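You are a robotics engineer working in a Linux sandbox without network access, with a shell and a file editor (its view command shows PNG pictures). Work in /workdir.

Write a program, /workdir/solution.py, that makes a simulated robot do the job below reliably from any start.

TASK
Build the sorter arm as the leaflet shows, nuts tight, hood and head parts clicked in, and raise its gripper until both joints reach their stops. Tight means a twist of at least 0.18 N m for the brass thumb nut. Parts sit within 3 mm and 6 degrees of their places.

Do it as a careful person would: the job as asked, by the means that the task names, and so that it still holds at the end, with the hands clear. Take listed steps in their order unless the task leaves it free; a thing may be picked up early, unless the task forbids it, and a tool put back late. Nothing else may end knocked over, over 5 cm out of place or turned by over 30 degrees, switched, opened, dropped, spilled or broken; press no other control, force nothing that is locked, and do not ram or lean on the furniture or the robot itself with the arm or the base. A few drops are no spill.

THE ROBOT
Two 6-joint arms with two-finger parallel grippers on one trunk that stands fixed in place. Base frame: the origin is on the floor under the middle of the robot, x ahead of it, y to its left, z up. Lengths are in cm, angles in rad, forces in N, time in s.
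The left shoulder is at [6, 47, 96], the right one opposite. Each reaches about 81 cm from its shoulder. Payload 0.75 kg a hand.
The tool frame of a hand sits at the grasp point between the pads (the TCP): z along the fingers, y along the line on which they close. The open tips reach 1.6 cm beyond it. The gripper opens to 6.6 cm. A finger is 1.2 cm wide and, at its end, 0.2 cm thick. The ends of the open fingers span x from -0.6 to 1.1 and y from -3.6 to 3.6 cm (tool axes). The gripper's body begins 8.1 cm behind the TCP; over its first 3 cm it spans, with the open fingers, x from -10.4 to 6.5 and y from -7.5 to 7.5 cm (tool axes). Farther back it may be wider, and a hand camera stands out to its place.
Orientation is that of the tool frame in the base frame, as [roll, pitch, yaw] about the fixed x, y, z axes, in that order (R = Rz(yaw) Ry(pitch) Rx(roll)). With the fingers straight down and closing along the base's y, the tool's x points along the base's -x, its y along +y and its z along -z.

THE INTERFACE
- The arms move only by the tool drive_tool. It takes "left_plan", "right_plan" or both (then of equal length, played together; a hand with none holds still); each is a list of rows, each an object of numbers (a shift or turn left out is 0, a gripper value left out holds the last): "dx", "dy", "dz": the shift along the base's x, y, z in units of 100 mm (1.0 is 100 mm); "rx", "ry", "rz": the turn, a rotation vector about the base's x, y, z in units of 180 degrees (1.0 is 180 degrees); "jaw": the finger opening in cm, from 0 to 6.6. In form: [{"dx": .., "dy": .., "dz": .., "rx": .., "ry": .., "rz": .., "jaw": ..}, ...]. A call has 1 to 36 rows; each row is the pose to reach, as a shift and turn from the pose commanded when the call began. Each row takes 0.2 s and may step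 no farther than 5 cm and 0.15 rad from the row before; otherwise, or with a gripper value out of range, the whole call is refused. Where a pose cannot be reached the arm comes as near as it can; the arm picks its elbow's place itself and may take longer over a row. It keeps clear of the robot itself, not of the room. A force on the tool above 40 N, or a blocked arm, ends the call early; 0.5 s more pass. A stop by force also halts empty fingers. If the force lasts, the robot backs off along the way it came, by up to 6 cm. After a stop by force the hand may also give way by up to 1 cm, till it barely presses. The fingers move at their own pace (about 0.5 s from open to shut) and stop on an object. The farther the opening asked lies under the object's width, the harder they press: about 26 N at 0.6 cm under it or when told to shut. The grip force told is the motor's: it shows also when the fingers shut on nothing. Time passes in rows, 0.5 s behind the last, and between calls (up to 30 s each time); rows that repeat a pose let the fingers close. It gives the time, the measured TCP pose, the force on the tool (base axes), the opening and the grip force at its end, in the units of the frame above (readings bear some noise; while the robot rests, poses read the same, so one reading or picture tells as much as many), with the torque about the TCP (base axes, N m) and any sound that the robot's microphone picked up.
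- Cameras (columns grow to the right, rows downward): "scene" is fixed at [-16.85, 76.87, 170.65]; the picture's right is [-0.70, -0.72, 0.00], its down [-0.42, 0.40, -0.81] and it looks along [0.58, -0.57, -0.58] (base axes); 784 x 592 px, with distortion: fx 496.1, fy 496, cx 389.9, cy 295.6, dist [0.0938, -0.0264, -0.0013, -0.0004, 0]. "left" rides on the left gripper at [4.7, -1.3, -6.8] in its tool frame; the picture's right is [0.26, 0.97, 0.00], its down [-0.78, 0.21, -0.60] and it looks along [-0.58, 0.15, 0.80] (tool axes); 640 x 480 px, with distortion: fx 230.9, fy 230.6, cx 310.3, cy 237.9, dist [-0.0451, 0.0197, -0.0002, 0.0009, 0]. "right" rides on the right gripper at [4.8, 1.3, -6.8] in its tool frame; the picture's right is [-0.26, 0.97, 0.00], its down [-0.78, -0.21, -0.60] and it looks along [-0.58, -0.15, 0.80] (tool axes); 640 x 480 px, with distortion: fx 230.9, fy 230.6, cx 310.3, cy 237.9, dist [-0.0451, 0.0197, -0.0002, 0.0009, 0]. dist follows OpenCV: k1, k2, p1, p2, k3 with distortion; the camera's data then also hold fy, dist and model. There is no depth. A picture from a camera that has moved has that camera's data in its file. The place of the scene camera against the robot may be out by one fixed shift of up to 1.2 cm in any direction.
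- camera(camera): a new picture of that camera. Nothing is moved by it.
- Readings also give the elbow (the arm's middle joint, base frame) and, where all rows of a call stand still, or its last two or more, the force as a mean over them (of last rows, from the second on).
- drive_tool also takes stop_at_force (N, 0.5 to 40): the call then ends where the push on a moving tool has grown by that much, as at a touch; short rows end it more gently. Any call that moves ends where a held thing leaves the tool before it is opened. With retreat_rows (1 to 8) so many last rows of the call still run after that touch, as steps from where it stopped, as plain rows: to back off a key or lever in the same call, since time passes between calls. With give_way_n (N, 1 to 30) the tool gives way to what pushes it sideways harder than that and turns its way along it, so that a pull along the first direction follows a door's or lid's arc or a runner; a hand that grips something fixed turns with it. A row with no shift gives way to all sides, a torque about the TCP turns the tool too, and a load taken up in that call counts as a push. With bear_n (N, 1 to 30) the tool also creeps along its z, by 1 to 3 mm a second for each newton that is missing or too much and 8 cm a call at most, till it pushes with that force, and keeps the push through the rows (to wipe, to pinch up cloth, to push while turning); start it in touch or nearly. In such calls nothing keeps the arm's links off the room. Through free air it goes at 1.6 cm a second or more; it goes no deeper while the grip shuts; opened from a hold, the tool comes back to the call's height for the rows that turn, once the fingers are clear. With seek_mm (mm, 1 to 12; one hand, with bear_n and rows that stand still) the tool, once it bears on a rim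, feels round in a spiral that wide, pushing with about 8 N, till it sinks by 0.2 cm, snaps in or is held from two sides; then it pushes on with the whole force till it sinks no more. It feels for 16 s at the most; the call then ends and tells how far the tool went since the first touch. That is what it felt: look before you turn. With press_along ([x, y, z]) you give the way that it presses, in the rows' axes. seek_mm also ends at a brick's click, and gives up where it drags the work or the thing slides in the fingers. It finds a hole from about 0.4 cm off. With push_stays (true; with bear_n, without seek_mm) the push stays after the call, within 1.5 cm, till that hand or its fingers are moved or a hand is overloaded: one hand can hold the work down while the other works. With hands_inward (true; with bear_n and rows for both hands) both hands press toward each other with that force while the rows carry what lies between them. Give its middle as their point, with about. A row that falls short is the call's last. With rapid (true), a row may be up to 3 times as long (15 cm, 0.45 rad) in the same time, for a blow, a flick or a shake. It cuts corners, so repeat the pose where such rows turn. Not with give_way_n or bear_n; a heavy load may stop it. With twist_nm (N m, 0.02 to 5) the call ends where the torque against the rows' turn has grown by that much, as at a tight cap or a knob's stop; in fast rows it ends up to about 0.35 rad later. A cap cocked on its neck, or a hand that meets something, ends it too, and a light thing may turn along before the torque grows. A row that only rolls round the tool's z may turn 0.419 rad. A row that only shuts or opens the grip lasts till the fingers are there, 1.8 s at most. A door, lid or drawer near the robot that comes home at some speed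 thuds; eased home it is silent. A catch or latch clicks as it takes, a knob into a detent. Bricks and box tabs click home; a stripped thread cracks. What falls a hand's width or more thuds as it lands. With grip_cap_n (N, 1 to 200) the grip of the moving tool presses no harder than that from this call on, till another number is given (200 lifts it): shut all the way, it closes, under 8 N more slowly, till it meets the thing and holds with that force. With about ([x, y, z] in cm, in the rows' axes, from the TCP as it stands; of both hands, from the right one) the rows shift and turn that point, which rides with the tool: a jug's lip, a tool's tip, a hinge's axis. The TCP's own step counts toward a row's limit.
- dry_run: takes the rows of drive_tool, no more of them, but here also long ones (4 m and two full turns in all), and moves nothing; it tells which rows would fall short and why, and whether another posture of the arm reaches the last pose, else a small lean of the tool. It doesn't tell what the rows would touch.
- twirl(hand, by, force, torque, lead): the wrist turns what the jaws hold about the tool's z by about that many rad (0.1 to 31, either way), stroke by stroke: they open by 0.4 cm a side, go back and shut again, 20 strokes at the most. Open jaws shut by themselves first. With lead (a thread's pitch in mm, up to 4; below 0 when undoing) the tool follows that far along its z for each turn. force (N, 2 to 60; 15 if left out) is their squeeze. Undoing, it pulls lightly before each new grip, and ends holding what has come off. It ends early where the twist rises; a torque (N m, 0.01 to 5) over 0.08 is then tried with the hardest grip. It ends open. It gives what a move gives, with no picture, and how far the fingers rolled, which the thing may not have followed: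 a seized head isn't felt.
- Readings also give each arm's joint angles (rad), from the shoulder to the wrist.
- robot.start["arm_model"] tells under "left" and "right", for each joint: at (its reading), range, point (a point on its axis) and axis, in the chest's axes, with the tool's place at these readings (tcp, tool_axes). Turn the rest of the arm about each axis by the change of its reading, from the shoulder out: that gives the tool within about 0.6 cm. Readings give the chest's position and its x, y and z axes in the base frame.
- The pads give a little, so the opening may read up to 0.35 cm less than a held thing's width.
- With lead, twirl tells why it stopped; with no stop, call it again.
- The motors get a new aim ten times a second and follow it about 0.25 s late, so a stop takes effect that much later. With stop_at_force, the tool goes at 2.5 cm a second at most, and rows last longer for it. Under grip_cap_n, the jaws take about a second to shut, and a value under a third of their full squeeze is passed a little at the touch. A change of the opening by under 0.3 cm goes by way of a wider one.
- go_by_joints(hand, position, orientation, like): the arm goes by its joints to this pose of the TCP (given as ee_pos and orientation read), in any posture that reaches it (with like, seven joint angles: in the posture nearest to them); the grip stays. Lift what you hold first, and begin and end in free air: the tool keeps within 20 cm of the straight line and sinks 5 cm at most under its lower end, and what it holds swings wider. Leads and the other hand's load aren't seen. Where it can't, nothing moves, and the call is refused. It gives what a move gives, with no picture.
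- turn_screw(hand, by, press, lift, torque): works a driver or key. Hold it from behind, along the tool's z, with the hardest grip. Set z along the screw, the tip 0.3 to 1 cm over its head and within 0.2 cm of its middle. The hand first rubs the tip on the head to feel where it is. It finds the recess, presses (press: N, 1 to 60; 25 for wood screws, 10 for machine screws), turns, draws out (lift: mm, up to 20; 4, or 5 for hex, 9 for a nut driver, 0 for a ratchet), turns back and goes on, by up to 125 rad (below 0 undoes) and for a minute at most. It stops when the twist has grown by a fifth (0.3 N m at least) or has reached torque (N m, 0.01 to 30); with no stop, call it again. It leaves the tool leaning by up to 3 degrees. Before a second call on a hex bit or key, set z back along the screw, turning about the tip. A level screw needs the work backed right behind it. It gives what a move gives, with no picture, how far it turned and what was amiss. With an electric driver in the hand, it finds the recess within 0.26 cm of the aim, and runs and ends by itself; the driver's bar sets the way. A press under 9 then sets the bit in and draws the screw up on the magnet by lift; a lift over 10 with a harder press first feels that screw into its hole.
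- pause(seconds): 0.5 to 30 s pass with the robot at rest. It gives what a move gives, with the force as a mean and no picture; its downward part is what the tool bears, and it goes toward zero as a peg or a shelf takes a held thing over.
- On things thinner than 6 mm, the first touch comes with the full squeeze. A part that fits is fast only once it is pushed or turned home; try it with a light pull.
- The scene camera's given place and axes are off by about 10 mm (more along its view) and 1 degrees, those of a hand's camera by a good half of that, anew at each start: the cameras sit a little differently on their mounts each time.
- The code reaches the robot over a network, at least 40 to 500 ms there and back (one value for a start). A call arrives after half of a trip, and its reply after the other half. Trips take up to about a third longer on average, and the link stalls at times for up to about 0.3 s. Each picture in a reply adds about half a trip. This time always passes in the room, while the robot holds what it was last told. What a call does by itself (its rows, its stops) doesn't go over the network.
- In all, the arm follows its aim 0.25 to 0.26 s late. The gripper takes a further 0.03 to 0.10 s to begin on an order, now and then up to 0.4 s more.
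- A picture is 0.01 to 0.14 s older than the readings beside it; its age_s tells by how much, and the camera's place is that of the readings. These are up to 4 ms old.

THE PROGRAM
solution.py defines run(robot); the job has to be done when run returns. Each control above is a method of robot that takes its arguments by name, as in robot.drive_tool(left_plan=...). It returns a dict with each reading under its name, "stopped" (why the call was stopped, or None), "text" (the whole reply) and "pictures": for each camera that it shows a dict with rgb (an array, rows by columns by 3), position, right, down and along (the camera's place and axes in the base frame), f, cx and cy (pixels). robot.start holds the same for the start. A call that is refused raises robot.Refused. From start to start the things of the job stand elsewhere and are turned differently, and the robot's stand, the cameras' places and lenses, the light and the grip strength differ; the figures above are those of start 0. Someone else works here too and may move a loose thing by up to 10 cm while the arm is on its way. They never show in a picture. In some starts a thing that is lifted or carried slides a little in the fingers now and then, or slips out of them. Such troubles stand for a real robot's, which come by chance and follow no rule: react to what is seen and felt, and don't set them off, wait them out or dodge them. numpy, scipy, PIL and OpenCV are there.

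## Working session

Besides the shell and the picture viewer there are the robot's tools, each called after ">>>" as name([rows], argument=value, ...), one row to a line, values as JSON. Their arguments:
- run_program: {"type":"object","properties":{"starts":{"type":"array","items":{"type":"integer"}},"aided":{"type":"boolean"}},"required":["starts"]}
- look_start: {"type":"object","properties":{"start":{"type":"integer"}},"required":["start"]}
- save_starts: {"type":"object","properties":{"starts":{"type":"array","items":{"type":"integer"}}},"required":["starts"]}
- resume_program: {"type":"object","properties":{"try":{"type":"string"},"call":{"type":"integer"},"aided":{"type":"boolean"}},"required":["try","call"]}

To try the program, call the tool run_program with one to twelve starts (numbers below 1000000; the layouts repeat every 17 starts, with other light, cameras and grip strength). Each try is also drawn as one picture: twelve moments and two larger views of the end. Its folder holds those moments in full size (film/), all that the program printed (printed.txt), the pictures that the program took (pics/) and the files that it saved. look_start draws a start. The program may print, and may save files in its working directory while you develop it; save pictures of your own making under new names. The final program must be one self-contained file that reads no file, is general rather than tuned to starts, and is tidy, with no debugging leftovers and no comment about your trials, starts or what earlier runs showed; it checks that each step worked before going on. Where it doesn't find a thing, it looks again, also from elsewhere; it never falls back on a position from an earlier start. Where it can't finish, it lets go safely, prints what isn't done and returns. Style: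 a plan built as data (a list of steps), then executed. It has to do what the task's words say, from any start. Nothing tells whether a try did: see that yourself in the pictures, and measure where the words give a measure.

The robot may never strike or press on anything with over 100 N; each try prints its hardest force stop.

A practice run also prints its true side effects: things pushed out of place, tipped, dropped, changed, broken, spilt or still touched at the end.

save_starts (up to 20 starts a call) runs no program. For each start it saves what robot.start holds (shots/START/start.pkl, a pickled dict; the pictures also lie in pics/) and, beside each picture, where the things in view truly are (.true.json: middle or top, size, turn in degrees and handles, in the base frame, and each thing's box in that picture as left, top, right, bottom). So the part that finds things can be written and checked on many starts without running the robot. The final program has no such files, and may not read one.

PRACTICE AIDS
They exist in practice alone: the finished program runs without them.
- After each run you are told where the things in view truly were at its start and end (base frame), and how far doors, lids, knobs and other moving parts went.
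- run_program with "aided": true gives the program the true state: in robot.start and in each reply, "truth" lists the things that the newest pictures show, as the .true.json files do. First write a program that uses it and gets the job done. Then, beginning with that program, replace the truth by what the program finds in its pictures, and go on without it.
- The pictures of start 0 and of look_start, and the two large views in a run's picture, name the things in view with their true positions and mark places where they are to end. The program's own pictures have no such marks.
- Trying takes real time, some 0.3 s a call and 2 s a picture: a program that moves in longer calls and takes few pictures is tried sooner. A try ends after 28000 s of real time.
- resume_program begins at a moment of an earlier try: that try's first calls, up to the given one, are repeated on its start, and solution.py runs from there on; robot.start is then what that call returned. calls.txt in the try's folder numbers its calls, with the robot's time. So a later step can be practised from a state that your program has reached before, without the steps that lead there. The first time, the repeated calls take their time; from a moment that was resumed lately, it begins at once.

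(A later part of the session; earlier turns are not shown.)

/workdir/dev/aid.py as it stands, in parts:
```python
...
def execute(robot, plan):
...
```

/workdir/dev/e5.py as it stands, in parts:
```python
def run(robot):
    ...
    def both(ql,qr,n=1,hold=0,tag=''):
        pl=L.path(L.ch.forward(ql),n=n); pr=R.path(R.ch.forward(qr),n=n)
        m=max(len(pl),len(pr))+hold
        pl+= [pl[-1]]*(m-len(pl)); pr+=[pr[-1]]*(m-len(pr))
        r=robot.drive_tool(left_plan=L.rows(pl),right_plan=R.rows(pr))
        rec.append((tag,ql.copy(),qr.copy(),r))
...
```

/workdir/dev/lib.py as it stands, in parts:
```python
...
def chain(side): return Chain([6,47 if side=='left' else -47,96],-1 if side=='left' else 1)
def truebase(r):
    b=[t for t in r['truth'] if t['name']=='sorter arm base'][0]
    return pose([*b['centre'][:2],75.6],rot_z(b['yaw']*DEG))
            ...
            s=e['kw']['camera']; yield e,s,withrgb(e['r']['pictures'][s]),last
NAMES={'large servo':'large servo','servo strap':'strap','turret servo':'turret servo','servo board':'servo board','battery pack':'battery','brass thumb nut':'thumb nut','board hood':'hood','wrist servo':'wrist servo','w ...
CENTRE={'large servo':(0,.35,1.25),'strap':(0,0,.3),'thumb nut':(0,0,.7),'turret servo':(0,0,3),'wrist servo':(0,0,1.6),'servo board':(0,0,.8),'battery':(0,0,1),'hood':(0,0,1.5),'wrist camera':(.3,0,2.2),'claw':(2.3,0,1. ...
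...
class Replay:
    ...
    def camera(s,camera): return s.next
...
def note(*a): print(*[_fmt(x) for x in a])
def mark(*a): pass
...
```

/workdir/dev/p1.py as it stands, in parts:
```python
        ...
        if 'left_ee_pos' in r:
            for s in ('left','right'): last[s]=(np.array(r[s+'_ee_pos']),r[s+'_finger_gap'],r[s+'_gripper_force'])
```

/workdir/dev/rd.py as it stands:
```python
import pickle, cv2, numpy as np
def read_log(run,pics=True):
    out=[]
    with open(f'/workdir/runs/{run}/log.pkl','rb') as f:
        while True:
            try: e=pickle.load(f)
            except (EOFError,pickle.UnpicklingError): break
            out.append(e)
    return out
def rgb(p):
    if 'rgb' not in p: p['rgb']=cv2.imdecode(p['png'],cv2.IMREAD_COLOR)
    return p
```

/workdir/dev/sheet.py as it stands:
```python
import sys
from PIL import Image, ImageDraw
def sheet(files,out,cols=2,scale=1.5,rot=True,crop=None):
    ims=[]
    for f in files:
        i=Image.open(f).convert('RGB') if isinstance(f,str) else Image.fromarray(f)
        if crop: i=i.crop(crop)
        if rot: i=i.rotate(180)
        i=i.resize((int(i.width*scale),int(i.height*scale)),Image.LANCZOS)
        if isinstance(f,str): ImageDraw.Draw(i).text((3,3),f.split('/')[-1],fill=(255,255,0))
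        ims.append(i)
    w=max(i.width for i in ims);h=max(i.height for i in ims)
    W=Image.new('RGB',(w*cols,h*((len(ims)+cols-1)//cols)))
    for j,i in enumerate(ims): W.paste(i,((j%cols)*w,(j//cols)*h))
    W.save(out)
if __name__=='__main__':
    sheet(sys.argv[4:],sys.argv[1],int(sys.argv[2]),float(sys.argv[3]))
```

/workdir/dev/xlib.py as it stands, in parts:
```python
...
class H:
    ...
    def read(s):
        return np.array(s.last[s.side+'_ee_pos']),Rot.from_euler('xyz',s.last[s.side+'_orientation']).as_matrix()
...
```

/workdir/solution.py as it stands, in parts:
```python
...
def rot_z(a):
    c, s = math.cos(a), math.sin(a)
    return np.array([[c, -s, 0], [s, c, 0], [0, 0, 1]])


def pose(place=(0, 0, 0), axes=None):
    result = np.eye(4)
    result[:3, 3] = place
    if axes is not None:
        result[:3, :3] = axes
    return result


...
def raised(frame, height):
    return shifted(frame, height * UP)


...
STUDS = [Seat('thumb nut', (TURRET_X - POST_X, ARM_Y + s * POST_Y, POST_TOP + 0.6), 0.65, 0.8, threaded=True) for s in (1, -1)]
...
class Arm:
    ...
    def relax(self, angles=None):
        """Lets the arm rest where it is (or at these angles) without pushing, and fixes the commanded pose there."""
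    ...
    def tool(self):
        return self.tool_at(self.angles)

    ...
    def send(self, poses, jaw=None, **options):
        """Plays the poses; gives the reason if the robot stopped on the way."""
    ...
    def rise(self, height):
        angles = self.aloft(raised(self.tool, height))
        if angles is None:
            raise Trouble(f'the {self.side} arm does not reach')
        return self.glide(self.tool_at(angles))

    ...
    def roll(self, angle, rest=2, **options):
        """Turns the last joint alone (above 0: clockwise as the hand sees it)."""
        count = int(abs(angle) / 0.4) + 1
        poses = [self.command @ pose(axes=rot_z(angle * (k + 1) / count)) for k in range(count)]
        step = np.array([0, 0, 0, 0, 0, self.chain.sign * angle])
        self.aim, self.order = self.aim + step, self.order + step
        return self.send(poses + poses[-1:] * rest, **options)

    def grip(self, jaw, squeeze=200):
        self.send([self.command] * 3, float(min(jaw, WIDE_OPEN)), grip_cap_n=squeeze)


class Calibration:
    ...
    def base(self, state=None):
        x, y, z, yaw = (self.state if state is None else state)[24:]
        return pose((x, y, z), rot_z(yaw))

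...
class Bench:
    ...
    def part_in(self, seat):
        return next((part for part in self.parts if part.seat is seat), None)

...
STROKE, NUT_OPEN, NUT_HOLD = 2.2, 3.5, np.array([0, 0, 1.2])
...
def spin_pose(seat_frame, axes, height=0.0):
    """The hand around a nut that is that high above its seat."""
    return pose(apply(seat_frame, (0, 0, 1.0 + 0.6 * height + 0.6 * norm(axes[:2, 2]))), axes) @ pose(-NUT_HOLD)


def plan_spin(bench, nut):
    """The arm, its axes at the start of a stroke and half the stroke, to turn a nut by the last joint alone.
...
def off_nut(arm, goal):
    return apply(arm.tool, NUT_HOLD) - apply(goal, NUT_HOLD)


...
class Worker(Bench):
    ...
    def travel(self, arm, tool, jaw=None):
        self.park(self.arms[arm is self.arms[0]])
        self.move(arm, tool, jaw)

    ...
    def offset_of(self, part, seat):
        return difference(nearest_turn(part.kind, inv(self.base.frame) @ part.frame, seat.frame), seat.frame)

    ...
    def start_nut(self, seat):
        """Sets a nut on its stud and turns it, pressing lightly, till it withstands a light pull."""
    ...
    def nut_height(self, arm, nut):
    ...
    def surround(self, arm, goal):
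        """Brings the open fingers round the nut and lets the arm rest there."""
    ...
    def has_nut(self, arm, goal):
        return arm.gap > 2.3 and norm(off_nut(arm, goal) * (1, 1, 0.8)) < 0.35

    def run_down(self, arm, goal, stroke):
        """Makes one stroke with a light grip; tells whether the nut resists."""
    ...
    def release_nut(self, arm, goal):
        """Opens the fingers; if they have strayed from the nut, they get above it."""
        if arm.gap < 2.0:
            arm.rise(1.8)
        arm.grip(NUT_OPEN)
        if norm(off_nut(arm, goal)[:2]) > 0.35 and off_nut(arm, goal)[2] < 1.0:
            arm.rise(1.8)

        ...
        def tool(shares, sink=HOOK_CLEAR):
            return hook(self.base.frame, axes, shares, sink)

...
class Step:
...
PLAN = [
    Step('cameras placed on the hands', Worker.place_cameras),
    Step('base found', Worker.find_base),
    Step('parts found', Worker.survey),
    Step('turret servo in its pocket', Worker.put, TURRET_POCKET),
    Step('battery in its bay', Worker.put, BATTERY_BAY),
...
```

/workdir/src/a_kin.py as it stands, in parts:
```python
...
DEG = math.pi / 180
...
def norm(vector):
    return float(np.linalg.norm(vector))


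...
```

```bash
cd /workdir && for r in runs/03[1-5]*/notes.txt; do python - "$r" <<'E'
import sys,re
L=open(sys.argv[1]).read().split('\n'); out=[]; cur=[]
for l in L:
    m=re.match(r'\d+\s+tight .* tw (\S+)',l)
    if m: cur.append(float(m[1]))
    elif cur and 'MARK' not in l and '!' not in l: out.append(f'{max(cur):.2f}/{len(cur)}'); cur=[]
    if 'MARK' in l and 'step' in l and out and out[-1]!='|': out.append('|')
print(sys.argv[1][5:17],' '.join(out))
E
done
```

```text
031_start205 0.28/10 | 0.28/15 |
031_start206 0.06/9 0.27/12 | 0.30/10 | 0.29/12 |
031_start207 0.29/13 | 0.27/19 0.27/7 | 0.28/4 |
031_start209 0.20/12 0.26/13 0.24/14 0.23/15 0.25/14 | 0.27/13 | 0.17/15 0.15/5 0.21/18 0.16/8 0.18/7 0.17/10 0.19/9 0.19/5 0.24/6 0.21/8 0.22/6 0.26/7 0.26/8 0.24/9 | 0.27/6 |
031_start212 0.22/5 | 0.34/7 | 0.29/18 |
031_start215 0.34/12 | 0.31/8 |
031_start216 0.22/20 0.25/8 0.23/5 | 0.27/4 | 0.22/14 0.27/15 0.22/14 0.19/13 0.27/17 0.19/6 0.23/9 0.23/4 0.26/4 0.24/7 | 0.24/3 |
031_start217 0.25/20 0.28/6 | 0.27/4 | 0.26/11 0.26/11 | 0.26/9 |
031_start218 0.19/4 0.27/7 0.27/8 | 0.29/4 | 0.24/17 0.20/9 0.21/7 0.22/4 0.26/9 | 0.28/3 |
031_start219 0.24/14 0.29/12 | 0.29/8
032_start0/n 
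032_start1/n 
032_start11/ 
032_start20/ 
032_start23/ 
032_start4/n 
033_start219 0.24/11 | 0.27/8 | 0.22/19 0.20/8 0.22/4 0.24/5 | 0.33/7 |
033_start306 0.30/12 | 0.10/20 | 0.30/12 |
033_start310 0.05/9 0.26/20 0.27/9 | 0.30/3 | 0.31/20 |
033_start311 0.31/12 | 0.30/9 |
033_start312 0.20/7 0.23/9 0.21/10 0.22/13 0.25/14 0.21/14 0.23/15 0.21/14 0.23/16 | 0.24/14 | 0.26/20 0.23/4 0.23/7 0.21/5 | 0.25/6 |
033_start313 0.21/20 0.27/9 0.26/10 0.27/14 | 0.25/10 | 0.25/19 0.22/6 0.25/10 0.25/9 0.25/5 | 0.30/3 |
033_start315 0.19/9 0.24/6 | 0.29/4
033_start316 0.10/9 0.07/9 | 0.28/11 | 0.04/9 0.20/5 | 0.28/14 |
033_start319 0.37/15 | 0.26/16 | 0.40/19 |
033_start321 0.26/14 0.26/18 0.19/4 0.24/3 | 0.32/4 | 0.23/17 | 0.30/5 |
033_start322 0.22/13 0.23/15 0.17/8 0.19/4 0.21/18 0.19/8 0.21/9 0.22/4 0.20/8 0.24/9 0.24/5 0.20/6 0.24/4 | 0.27/3 | 0.23/14 0.21/13 0.25/13 0.21/13 | 0.26/14 |
033_start338 0.28/18 0.19/4 0.23/7 0.21/7 0.23/4 | 0.30/3 | 0.05/9 | 0.31/8 |
035_start402 
035_start406 0.25/20 | 0.31/6 | 0.06/9 | 0.30/17 |
035_start410 0.06/9 0.07/9 | 0.30/6 | 0.23/10 | 0.30/4 |
035_start419 0.06/9 0.26/20 0.27/4 0.26/4 | 0.28/3 | 0.32/13 |
```

```bash
cd /workdir; grep -n "thumb nut" src/c_models.py; grep -n -A8 "def nut" src/c_models.py; grep -h "  tight" runs/031_start209/notes.txt | sed -n '1,60p' | cut -c1-110
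```

```text
125:    'thumb nut': [peg(BRASS, 0, 0, (1.3, 1.405), 1.26, 24), peg(KNURL, 0, 0, (0.3, 1.4), 1.27, 24),
208:    Kind('thumb nut', BRASS, 36, [Grip((0, 30, 60, 90, 120, 150), 2.54, ((0, 0, 0.45),), lean=15)], number=2,
240:STUDS = [Seat('thumb nut', (TURRET_X - POST_X, ARM_Y + s * POST_Y, POST_TOP + 0.6), 0.65, 0.8, threaded=True) for s in (1, -1)]
444   tight 0.812 lag 0.024 tw 0.169 2.53 [3.30 -2.00 -0.10] [-0.19 -0.07 -0.87]
445   tight 0.783 lag 0.024 tw 0.197 2.52 [0.70 -0.20 0.60] [-0.37 -0.19 -0.95]
446   tight 0.750 lag 0.022 tw 0.131 2.52 [2.40 -1.30 -0.40] [-0.69 -0.24 -0.96]
447   tight 0.718 lag 0.020 tw 0.192 2.52 [1.60 -0.90 0.20] [-0.99 -0.56 -0.94]
448   tight 0.689 lag 0.021 tw 0.164 2.53 [-0.50 1.50 0.80] [-1.42 -0.60 -0.96]
449   tight 0.659 lag 0.020 tw 0.144 2.53 [-3.20 2.10 -1.20] [-1.68 -0.59 -1.20]
450   tight 0.632 lag 0.024 tw 0.172 2.53 [-1.90 0.30 1.00] [-1.71 -0.72 -1.31]
451   tight 0.589 lag 0.011 tw 0.076 2.52 [-1.10 -0.60 0.60] [-2.14 -0.58 -1.42]
452   tight 0.575 lag 0.027 tw 0.187 2.51 [-2.10 1.70 -0.10] [-2.25 -0.56 -1.50]
453   tight 0.533 lag 0.015 tw 0.106 2.46 [-4.30 2.30 0.10] [-2.87 -0.10 -1.39]
454   tight 0.510 lag 0.022 tw 0.163 2.45 [-3.10 1.60 -0.30] [-2.99 -0.01 -1.49]
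455   tight 0.476 lag 0.018 tw 0.154 2.46 [-5.10 2.10 0.40] [-3.42 0.11 -1.61]
468   tight 0.800 lag 0.012 tw 0.135 2.49 [2.40 -1.20 4.60] [0.09 0.19 1.76]
469   tight 0.777 lag 0.019 tw 0.101 2.49 [-5.50 2.70 0.00] [-0.21 0.30 2.09]
470   tight 0.750 lag 0.022 tw 0.122 2.49 [-3.70 1.40 0.10] [0.11 0.23 2.18]
471   tight 0.726 lag 0.027 tw 0.162 2.49 [-3.00 1.10 -0.40] [-0.17 0.25 2.32]
472   tight 0.689 lag 0.021 tw 0.161 2.49 [-3.80 2.90 -0.10] [-0.51 0.38 2.40]
473   tight 0.665 lag 0.027 tw 0.199 2.49 [-1.00 0.00 1.90] [-0.23 0.14 2.28]
474   tight 0.637 lag 0.029 tw 0.242 2.52 [-3.60 1.40 1.80] [-0.32 0.11 2.30]
475   tight 0.610 lag 0.032 tw 0.236 2.52 [-3.80 1.70 2.40] [-0.53 0.09 2.21]
476   tight 0.582 lag 0.034 tw 0.257 2.52 [-3.00 0.90 1.60] [-0.74 0.06 2.21]
477   tight 0.551 lag 0.033 tw 0.217 2.53 [-5.10 2.70 0.60] [-1.06 0.13 2.11]
478   tight 0.520 lag 0.031 tw 0.197 2.53 [-5.00 1.00 0.80] [-1.48 -0.10 2.21]
479   tight 0.486 lag 0.028 tw 0.219 2.53 [-4.90 2.00 0.80] [-1.79 -0.04 2.11]
480   tight 0.440 lag 0.012 tw 0.069 2.47 [-5.70 2.10 1.50] [-2.33 0.14 1.73]
490   tight 0.792 lag 0.004 tw 0.069 2.51 [2.80 -0.60 2.60] [-0.13 0.48 0.13]
491   tight 0.763 lag 0.005 tw 0.020 2.50 [-3.40 1.20 -0.80] [-0.85 0.67 0.53]
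492   tight 0.738 lag 0.010 tw 0.058 2.48 [-0.20 0.50 0.30] [-0.41 0.55 0.56]
493   tight 0.719 lag 0.021 tw 0.118 2.48 [3.40 -1.60 1.70] [-0.33 0.40 0.55]
494   tight 0.686 lag 0.018 tw 0.100 2.48 [0.00 -1.10 -0.80] [-0.53 0.17 1.05]
495   tight 0.662 lag 0.024 tw 0.189 2.48 [2.40 -2.30 1.90] [-0.22 0.12 1.05]
496   tight 0.627 lag 0.019 tw 0.143 2.48 [-4.80 1.50 -0.10] [-1.16 0.11 1.65]
497   tight 0.605 lag 0.027 tw 0.235 2.48 [-1.00 0.20 0.00] [-0.95 -0.04 1.65]
498   tight 0.580 lag 0.032 tw 0.245 2.48 [-3.60 1.80 -0.10] [-0.97 -0.07 1.64]
499   tight 0.543 lag 0.025 tw 0.221 2.54 [-3.70 2.60 0.80] [-1.19 -0.11 1.55]
500   tight 0.513 lag 0.025 tw 0.220 2.54 [-1.00 0.60 1.90] [-1.52 -0.16 1.53]
501   tight 0.488 lag 0.030 tw 0.235 2.54 [-3.20 2.30 0.60] [-1.73 0.14 1.25]
502   tight 0.459 lag 0.031 tw 0.189 2.54 [-8.10 3.60 0.20] [-2.32 0.14 1.58]
503   tight 0.409 lag 0.011 tw 0.067 2.49 [-7.70 4.00 3.70] [-2.47 0.23 1.29]
513   tight 0.791 lag 0.004 tw 0.033 2.51 [-2.10 0.30 0.40] [-1.15 0.14 0.29]
514   tight 0.770 lag 0.013 tw 0.062 2.51 [-1.50 -0.10 2.00] [-0.73 0.07 0.10]
515   tight 0.740 lag 0.013 tw 0.068 2.50 [-4.20 0.80 0.20] [-1.36 0.04 0.19]
516   tight 0.714 lag 0.017 tw 0.080 2.49 [-0.70 -0.40 0.70] [-1.03 0.00 0.21]
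517   tight 0.683 lag 0.016 tw 0.131 2.49 [2.80 -1.50 4.50] [-0.83 -0.17 0.21]
518   tight 0.655 lag 0.017 tw 0.157 2.49 [-4.10 2.00 -0.10] [-1.26 -0.01 0.49]
519   tight 0.627 lag 0.020 tw 0.146 2.49 [-3.00 1.70 0.30] [-1.26 -0.14 0.60]
520   tight 0.600 lag 0.023 tw 0.151 2.49 [-5.50 3.00 -0.40] [-1.48 -0.14 0.70]
521   tight 0.577 lag 0.030 tw 0.213 2.49 [-0.70 -0.70 1.00] [-1.05 -0.19 0.62]
522   tight 0.542 lag 0.025 tw 0.176 2.52 [-3.30 1.90 0.20] [-1.60 -0.13 0.70]
523   tight 0.515 lag 0.028 tw 0.214 2.52 [-3.00 0.40 0.20] [-1.51 -0.29 0.69]
524   tight 0.484 lag 0.026 tw 0.223 2.53 [-0.20 0.00 3.40] [-1.62 -0.23 0.60]
525   tight 0.455 lag 0.027 tw 0.225 2.53 [-5.60 2.50 -0.10] [-1.93 -0.24 0.41]
526   tight 0.421 lag 0.023 tw 0.216 2.53 [-7.40 3.40 0.20] [-2.35 -0.16 0.33]
527   tight 0.375 lag 0.008 tw 0.024 2.50 [-8.30 5.10 -0.30] [-2.89 0.14 0.25]
536   tight 0.790 lag 0.001 tw 0.005 2.52 [1.80 -0.60 0.80] [-0.47 0.17 -0.52]
537   tight 0.771 lag 0.012 tw 0.076 2.52 [1.70 -1.90 -0.70] [-0.49 0.23 -0.53]
538   tight 0.733 lag 0.005 tw 0.090 2.54 [0.00 -1.40 0.30] [-0.47 0.21 -0.60]
539   tight 0.707 lag 0.009 tw 0.105 2.51 [0.60 -1.00 0.90] [-0.57 0.27 -0.59]
540   tight 0.682 lag 0.014 tw 0.092 2.51 [-3.00 0.30 0.20] [-0.88 0.26 -0.48]
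541   tight 0.651 lag 0.013 tw 0.079 2.48 [3.00 -1.90 3.70] [-0.28 0.16 -0.60]
```

```bash
cd /workdir/dev && cat > q1.py <<'E'
from lib import *
import re
for run in sys.argv[1:]:
    run=run.replace('_','_start'); L=open(f'../runs/{run}/notes.txt').read().split('\n'); log={e['n']:e for e in read_log(run)}
    groups=[]; last=-9
    for l in L:
        m=re.match(r'(\d+)\s+tight (\S+) lag (\S+) tw (\S+)',l)
        if m:
            n=int(m[1])
            if n!=last+1: groups.append([])
            groups[-1].append((n,float(m[2]),float(m[3]),float(m[4]))); last=n
    def yaw(n,d,side):
        p=np.array(log[n]['r'][side+'_ee_pos'])
        for k in range(1,14):
            e=log.get(n+d*k)
            T=[t for t in (e['r'].get('truth') or []) if t['name']=='brass thumb nut' and norm(np.array(t['centre'])-p)<4] if e and e['name']=='camera' else []
            B=[t for t in (e['r'].get('truth') or []) if t['name']=='sorter arm base'] if T else []
            if T: return T[0]['yaw']-(B[0]['yaw'] if B else np.nan)
        return np.nan
    out=[]
    for g in groups:
        n=g[0][0]; side='left' if 'left_plan' in log[n]['kw'] else 'right'
        a,b=yaw(n,-1,side),yaw(g[-1][0],1,side); G=np.array(g)
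        tw=np.convolve(np.r_[0,0,G[:,3]],np.ones(3)/3,'valid').max(); lag=np.convolve(np.r_[0,0,np.abs(G[:,2])],np.ones(3)/3,'valid').max()
        gf=log[g[-1][0]]['r'][side+'_gripper_force']
        out.append(f'{tw:.2f}/{lag*1000:.0f}:{(a-b+180)%360-180:.0f}of{abs(G[-1,1]-G[0,1])/DEG:.0f}')
    print(run[4:],f'grip {gf}',' '.join(out))
E
python q1.py 031_205 031_207 031_209 031_212 031_215 031_216 031_217 031_218 033_306 033_311 033_312 033_313 033_319 033_321 033_322 033_338 035_406 035_419
```

```text
start205 grip 29.7 0.27/35:13of14 0.27/32:7of24
start207 grip 33.3 0.27/28:7of20 0.25/34:14of31 0.25/27:1of11 0.26/30:2of5
start209 grip 22.2 0.17/23:5of19 0.24/33:4of21 0.23/29:3of22 0.22/28:2of24 0.21/23:1of22 0.23/28:1of19 0.17/23:7of24 0.13/17:1of8 0.18/28:3of30 0.11/16:2of13 0.16/20:0of12 0.14/24:2of16 0.16/23:1of14 0.18/23:1of8 0.14/21:0of9 0.19/27:1of13 0.20/25:1of10 0.24/26:1of12 0.22/26:2of13 0.22/27:1of15 0.24/25:1of8
start212 grip 33.3 0.22/27:4of8 0.28/33:5of9 0.28/30:17of28
start215 grip 33.0 0.29/37:8of17 0.29/29:8of11
start216 grip 22.7 0.19/23:6of33 0.24/31:4of13 0.21/27:1of8 0.24/28:nanof5 0.20/25:9of22 0.23/29:4of24 0.20/23:2of23 0.17/20:1of21 0.23/29:2of28 0.18/20:0of10 0.17/20:2of14 0.21/25:0of6 0.22/25:0of6 0.15/16:1of11 0.23/28:0of3
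start217 grip 29.7 0.23/30:13of32 0.21/19:2of10 0.25/32:nanof5 0.24/28:6of18 0.23/33:2of17 0.25/34:2of12
start218 grip 27.8 0.18/25:2of7 0.23/30:3of11 0.24/32:3of12 0.25/31:1of4 0.22/32:7of28 0.14/23:2of14 0.19/25:2of11 0.19/26:1of6 0.22/32:1of14 0.25/30:1of3
start306 grip 33.4 0.28/34:nanof18 0.09/9:33of33 0.27/36:7of17
start311 grip 32.8 0.27/29:nanof18 0.27/29:11of13
start312 grip 22.5 0.19/24:5of11 0.21/27:3of14 0.19/26:3of16 0.20/33:3of21 0.22/29:2of22 0.21/25:1of22 0.21/28:2of24 0.19/30:0of23 0.22/32:1of27 0.23/29:1of22 0.23/30:6of32 0.19/22:1of6 0.21/26:2of12 0.20/23:1of8 0.24/23:2of8
start313 grip 28.7 0.20/24:11of32 0.25/32:5of14 0.22/31:3of16 0.23/33:3of22 0.23/21:nanof15 0.24/32:8of31 0.19/26:1of10 0.18/26:2of16 0.24/32:2of15 0.23/31:1of8 0.27/36:2of3
start319 grip 32.9 0.32/39:13of22 0.24/31:10of26 0.31/42:4of28
start321 grip 32.7 0.23/32:12of23 0.25/39:5of29 0.17/26:0of6 0.16/21:1of5 0.27/32:1of4 0.21/25:17of28 0.27/36:3of6
start322 grip 23.1 0.19/24:8of22 0.20/24:3of24 0.16/20:1of11 0.16/20:1of6 0.18/23:2of30 0.18/24:1of13 0.15/20:1of14 0.20/23:1of6 0.15/20:0of13 0.17/23:1of14 0.23/28:1of8 0.14/26:1of9 0.22/26:1of6 0.24/27:1of3 0.21/29:5of22 0.20/28:3of21 0.22/30:2of21 0.19/26:2of20 0.23/25:2of21
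start338 grip 24.7 0.24/34:11of29 0.17/24:1of6 0.20/31:2of9 0.18/26:1of11 0.21/29:1of6 0.24/26:1of3 0.03/7:14of14 0.27/26:9of11
start406 grip 32.9 0.23/34:17of31 0.28/33:5of7 0.04/7:17of14 0.27/32:8of27
start419 grip 27.0 0.04/7:16of14 0.25/28:12of31 0.23/31:1of6 0.23/31:2of6 0.27/32:2of3 0.28/32:7of19
```

```bash
cd /workdir && cat dev/full.py mk.sh; cat > dev/tq.py <<'E'


def _yaw(w, arm):
    w.robot.camera(camera=arm.side); T = w.robot.truth
    N = [t for t in T if t['name'] == 'brass thumb nut' and norm(np.array(t['centre']) - arm.tool[:3, 3]) < 4]
    B = [t for t in w.robot.seen if t['name'] == 'sorter arm base']
    return f"nut {N[0]['yaw'] if N else None} base {B[-1]['yaw']} z {N[0]['centre'][2] if N else None}"
def _st(w, arm, goal, tag, look=True):
    note('  ' + tag, f'q {arm.angles[5]:.3f} lag {arm.angles[5] - arm.aim[5]:.3f} tw {arm.twist:.3f} g {arm.gap:.2f} {arm.reply[arm.side + "_gripper_force"]}', arm.force, off_nut(arm, goal) * 10, _yaw(w, arm) if look else '')
def trial(self, seat, styles):
    self.start_nut(seat)
    nut = self.part_in(seat)
    arm, axes, stroke = plan_spin(self, nut); self.stud = seat
    def poise(): return spin_pose(self.base.frame @ seat.frame, axes, self.offset_of(nut, seat)[2])
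    self.travel(arm, raised(poise(), 2.0), NUT_OPEN)
    resists = False
    for _ in range(30):
        height, goal = self.nut_height(arm, nut), poise()
        self.surround(arm, goal)
        if resists and height < 0.3: break
        resists = self.run_down(arm, goal, stroke)
        self.release_nut(arm, goal)
        arm.roll(-stroke - arm.rolled)
    mark('down')
    for style in styles:
        arm.roll(-0.5 - arm.rolled)
        self.nut_height(arm, nut); goal = poise(); self.surround(arm, goal)
        note('STYLE', style, _yaw(self, arm))
        if style == 'air':
            for a in (0.03,) * 6 + (-0.03,) * 6: arm.roll(a, rest=4); _st(self, arm, goal, 'air', False)
            continue
        arm.grip(0.0); _st(self, arm, goal, 'shut', False)
        if style == 'undo':
            for _ in range(4): arm.roll(-0.12, rest=3); _st(self, arm, goal, style)
        if style == 'slow':
            best = 0
            for k in range(26):
                arm.roll(0.04, rest=4); _st(self, arm, goal, style); best = max(best, arm.twist)
                if not self.has_nut(arm, goal) or arm.twist < best - 0.12: break
        if style == 'fast':
            arm.roll(0.39, rest=2); _st(self, arm, goal, style)
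        if style == 'mid':
            arm.roll(0.15, rest=1); _st(self, arm, goal, style, False); arm.roll(0.15, rest=1); _st(self, arm, goal, style)
        if style == 'stop':
            poses = [arm.command @ pose(axes=rot_z(0.04 * (k + 1))) for k in range(10)]
            step = np.array([0, 0, 0, 0, 0, arm.chain.sign * 0.4]); arm.aim, arm.order = arm.aim + step, arm.order + step
            note(' stopped', arm.send(poses, twist_nm=0.19)); _st(self, arm, goal, style)
        arm.relax()
        self.release_nut(arm, goal)
    note('END', _yaw(self, arm))
    arm.rise(3.0)
A = lambda w, s: trial(w, s, ['air', 'undo', 'slow', 'slow', 'fast', 'fast', 'fast', 'stop', 'mid'])
B = lambda w, s: trial(w, s, ['stop', 'stop', 'fast', 'fast', 'fast', 'stop', 'slow', 'undo', 'undo'])
_P = PLAN[:3] + [PLAN[5], PLAN[7], Step('A', A, STUDS[0]), PLAN[6], PLAN[8], Step('B', B, STUDS[1])]
ATTEMPTS = 4
def run(robot): execute(robot, _P)
E
./mk.sh abcdefghi tq && python -c "
import solution as s; print([p.goal for p in s._P])"; cp runs/036_start501/solution.py /workdir/final_036.py
```

```text
def run(robot):
    execute(robot, PLAN)
#!/bin/bash
# usage: [R=run:call] mk.sh <letters> <dev files...>
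cd /workdir; L=$1; shift
cat $(for c in $(echo $L | fold -w1); do ls src/${c}_*.py; done) dev/log.py dev/aid.py $(for f in "$@"; do echo dev/$f.py; done) > solution.py
if [ -n "$R" ]; then echo "_RESUME_AT = ${R#*:}; _RESUME = '$(base64 -w0 runs/${R%:*}/ck/${R#*:}.pkl)'" >> solution.py; else echo "_RESUME = None" >> solution.py; fi
python -m py_compile solution.py && wc -l solution.py
2675 solution.py
['cameras placed on the hands', 'base found', 'parts found', 'large servo 1 in its cradle', 'strap 1 on its posts', 'A', 'large servo 2 in its cradle', 'strap 2 on its posts', 'B']
```

>>> run_program(starts=[503,501], aided=true)

```text
start 503: the program ran to its end; ended at 1103 s after 690 calls; force stops 0; side effects: none; picture: runs/037_start503/film.png
truly, at the start (base frame, cm): sorter arm base middle [46.5, 6.1, 81.4], turned -90.0 degrees; large servo middle [39.9, 46.4, 76.6], turned -88.0 degrees; servo strap middle [47.4, 44.4, 76.5], turned -88.0 degrees; large servo middle [38.4, 33.1, 76.6], turned 145.0 degrees; servo strap middle [52.4, 44.5, 76.5], turned -88.0 degrees; turret servo middle [49.7, -28.6, 78.4], turned 118.0 degrees; servo board middle [52.0, -21.3, 77.0], turned -90.0 degrees; battery pack middle [39.9, -28.5, 76.4], turned -90.0 degrees; brass thumb nut middle [46.8, 32.4, 76.1], turned -88.0 degrees; brass thumb nut middle [53.3, 30.8, 76.1], turned -134.0 degrees; board hood middle [43.2, -38.1, 76.9], turned 31.0 degrees; wrist servo middle [33.7, -37.0, 76.6], turned 4.0 degrees; wrist camera middle [33.3, -29.5, 77.2], turned -171.0 degrees; claw gripper middle [55.3, -49.0, 76.1], turned -29.0 degrees; upper arm middle [47.5, 10.2, 89.7], turned to -0.0 degrees (shut 0.0, open 30.0); forearm middle [47.5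, -1.8, 87.8], turned to -0.0 degrees (shut 0.0, open 25.0)
truly, at the end (base frame, cm): sorter arm base middle [46.5, 6.1, 81.4], turned -90.0 degrees; servo strap middle [41.8, 14.7, 85.1], turned 90.0 degrees; large servo middle [42.8, 14.8, 83.5], turned -90.0 degrees; servo strap middle [53.4, 14.8, 85.1], turned 90.0 degrees; turret servo middle [49.7, -28.6, 78.4], turned 118.0 degrees; servo board middle [52.0, -21.3, 77.0], turned -90.0 degrees; battery pack middle [39.9, -28.5, 76.4], turned -90.0 degrees; brass thumb nut middle [41.8, 20.0, 86.3], turned 74.0 degrees; brass thumb nut middle [53.4, 20.0, 86.3], turned 65.0 degrees; board hood middle [43.2, -38.1, 76.9], turned 31.0 degrees; wrist servo middle [33.7, -37.0, 76.6], turned 4.0 degrees; wrist camera middle [33.3, -29.5, 77.2], turned -171.0 degrees; claw gripper middle [55.3, -49.0, 76.1], turned -29.0 degrees; upper arm middle [47.5, 10.2, 89.7], turned to -0.0 degrees (shut 0.0, open 30.0); forearm middle [47.5, -1.8, 87.8], turned to -0.0 degrees (shut 0.0, open 25.0); grey servo tray middle [44.9, 40.3, 75.6], turned -88.0 degrees
truly, parts that move: upper arm turns from 0 (shut) to 30 (open) degrees: -0 at the start, -0 to -0 on the way, -0 at the end; forearm turns from 0 (shut) to 25 (open) degrees: -0 at the start, -0 to -0 on the way, -0 at the end; controller power button slides from 0 (shut) to 2 (open) mm: -0 at the start, -0 to -0 on the way, -0 at the end

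start 501: the program ran to its end; ended at 1085 s after 684 calls; force stops 0; side effects: none; picture: runs/037_start501/film.png
truly, at the start (base frame, cm): sorter arm base middle [46.5, 11.1, 81.4], turned -90.0 degrees; large servo middle [43.4, 49.4, 76.6], turned -100.0 degrees; servo strap middle [49.1, 49.5, 76.5], turned -90.0 degrees; large servo middle [40.9, 40.5, 76.6], turned 90.0 degrees; servo strap middle [54.1, 49.5, 76.5], turned -90.0 degrees; turret servo middle [48.0, -15.8, 78.4], turned -105.0 degrees; servo board middle [52.2, -33.3, 76.2], turned -22.0 degrees; battery pack middle [39.1, -21.2, 76.4], turned -104.0 degrees; brass thumb nut middle [34.7, 42.0, 75.7], turned 123.0 degrees; brass thumb nut middle [47.5, 40.4, 76.1], turned 12.0 degrees; board hood middle [52.3, -25.5, 76.9], turned -90.0 degrees; wrist servo middle [41.3, -42.4, 76.6], turned 27.0 degrees; wrist camera middle [46.0, -41.9, 77.2], turned -40.0 degrees; claw gripper middle [40.4, -35.5, 76.5], turned -177.0 degrees; upper arm middle [47.5, 15.2, 89.7], turned to -0.0 degrees (shut 0.0, open 30.0); forearm middle [47.5, 3.2, 87.8], turned to -0.0 degrees (shut 0.0, open 25.0)
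truly, at the end (base frame, cm): sorter arm base middle [46.2, 11.2, 81.4], turned -89.0 degrees; servo strap middle [52.9, 20.0, 85.1], turned -89.0 degrees; large servo middle [42.3, 19.8, 83.5], turned -89.0 degrees; servo strap middle [41.3, 19.8, 85.1], turned -89.0 degrees; turret servo middle [48.0, -15.8, 78.4], turned -105.0 degrees; servo board middle [52.2, -33.3, 76.2], turned -22.0 degrees; battery pack middle [39.1, -21.2, 76.4], turned -104.0 degrees; brass thumb nut middle [41.1, 25.0, 86.1], turned -119.0 degrees; brass thumb nut middle [52.7, 25.2, 86.1], turned 83.0 degrees; board hood middle [52.3, -25.5, 76.9], turned -90.0 degrees; wrist servo middle [41.3, -42.4, 76.6], turned 27.0 degrees; wrist camera middle [46.0, -41.9, 77.2], turned -40.0 degrees; claw gripper middle [40.4, -35.5, 76.5], turned -177.0 degrees; upper arm middle [47.1, 15.3, 89.7], turned to -0.0 degrees (shut 0.0, open 30.0); forearm middle [47.3, 3.3, 87.8], turned to -0.0 degrees (shut 0.0, open 25.0); grey servo tray middle [46.5, 45.5, 75.6], turned -90.0 degrees
truly, parts that move: upper arm turns from 0 (shut) to 30 (open) degrees: -0 at the start, -0 to -0 on the way, -0 at the end; forearm turns from 0 (shut) to 25 (open) degrees: -0 at the start, -0 to -0 on the way, -0 at the end; controller power button slides from 0 (shut) to 2 (open) mm: -0 at the start, -0 to -0 on the way, -0 at the end
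```

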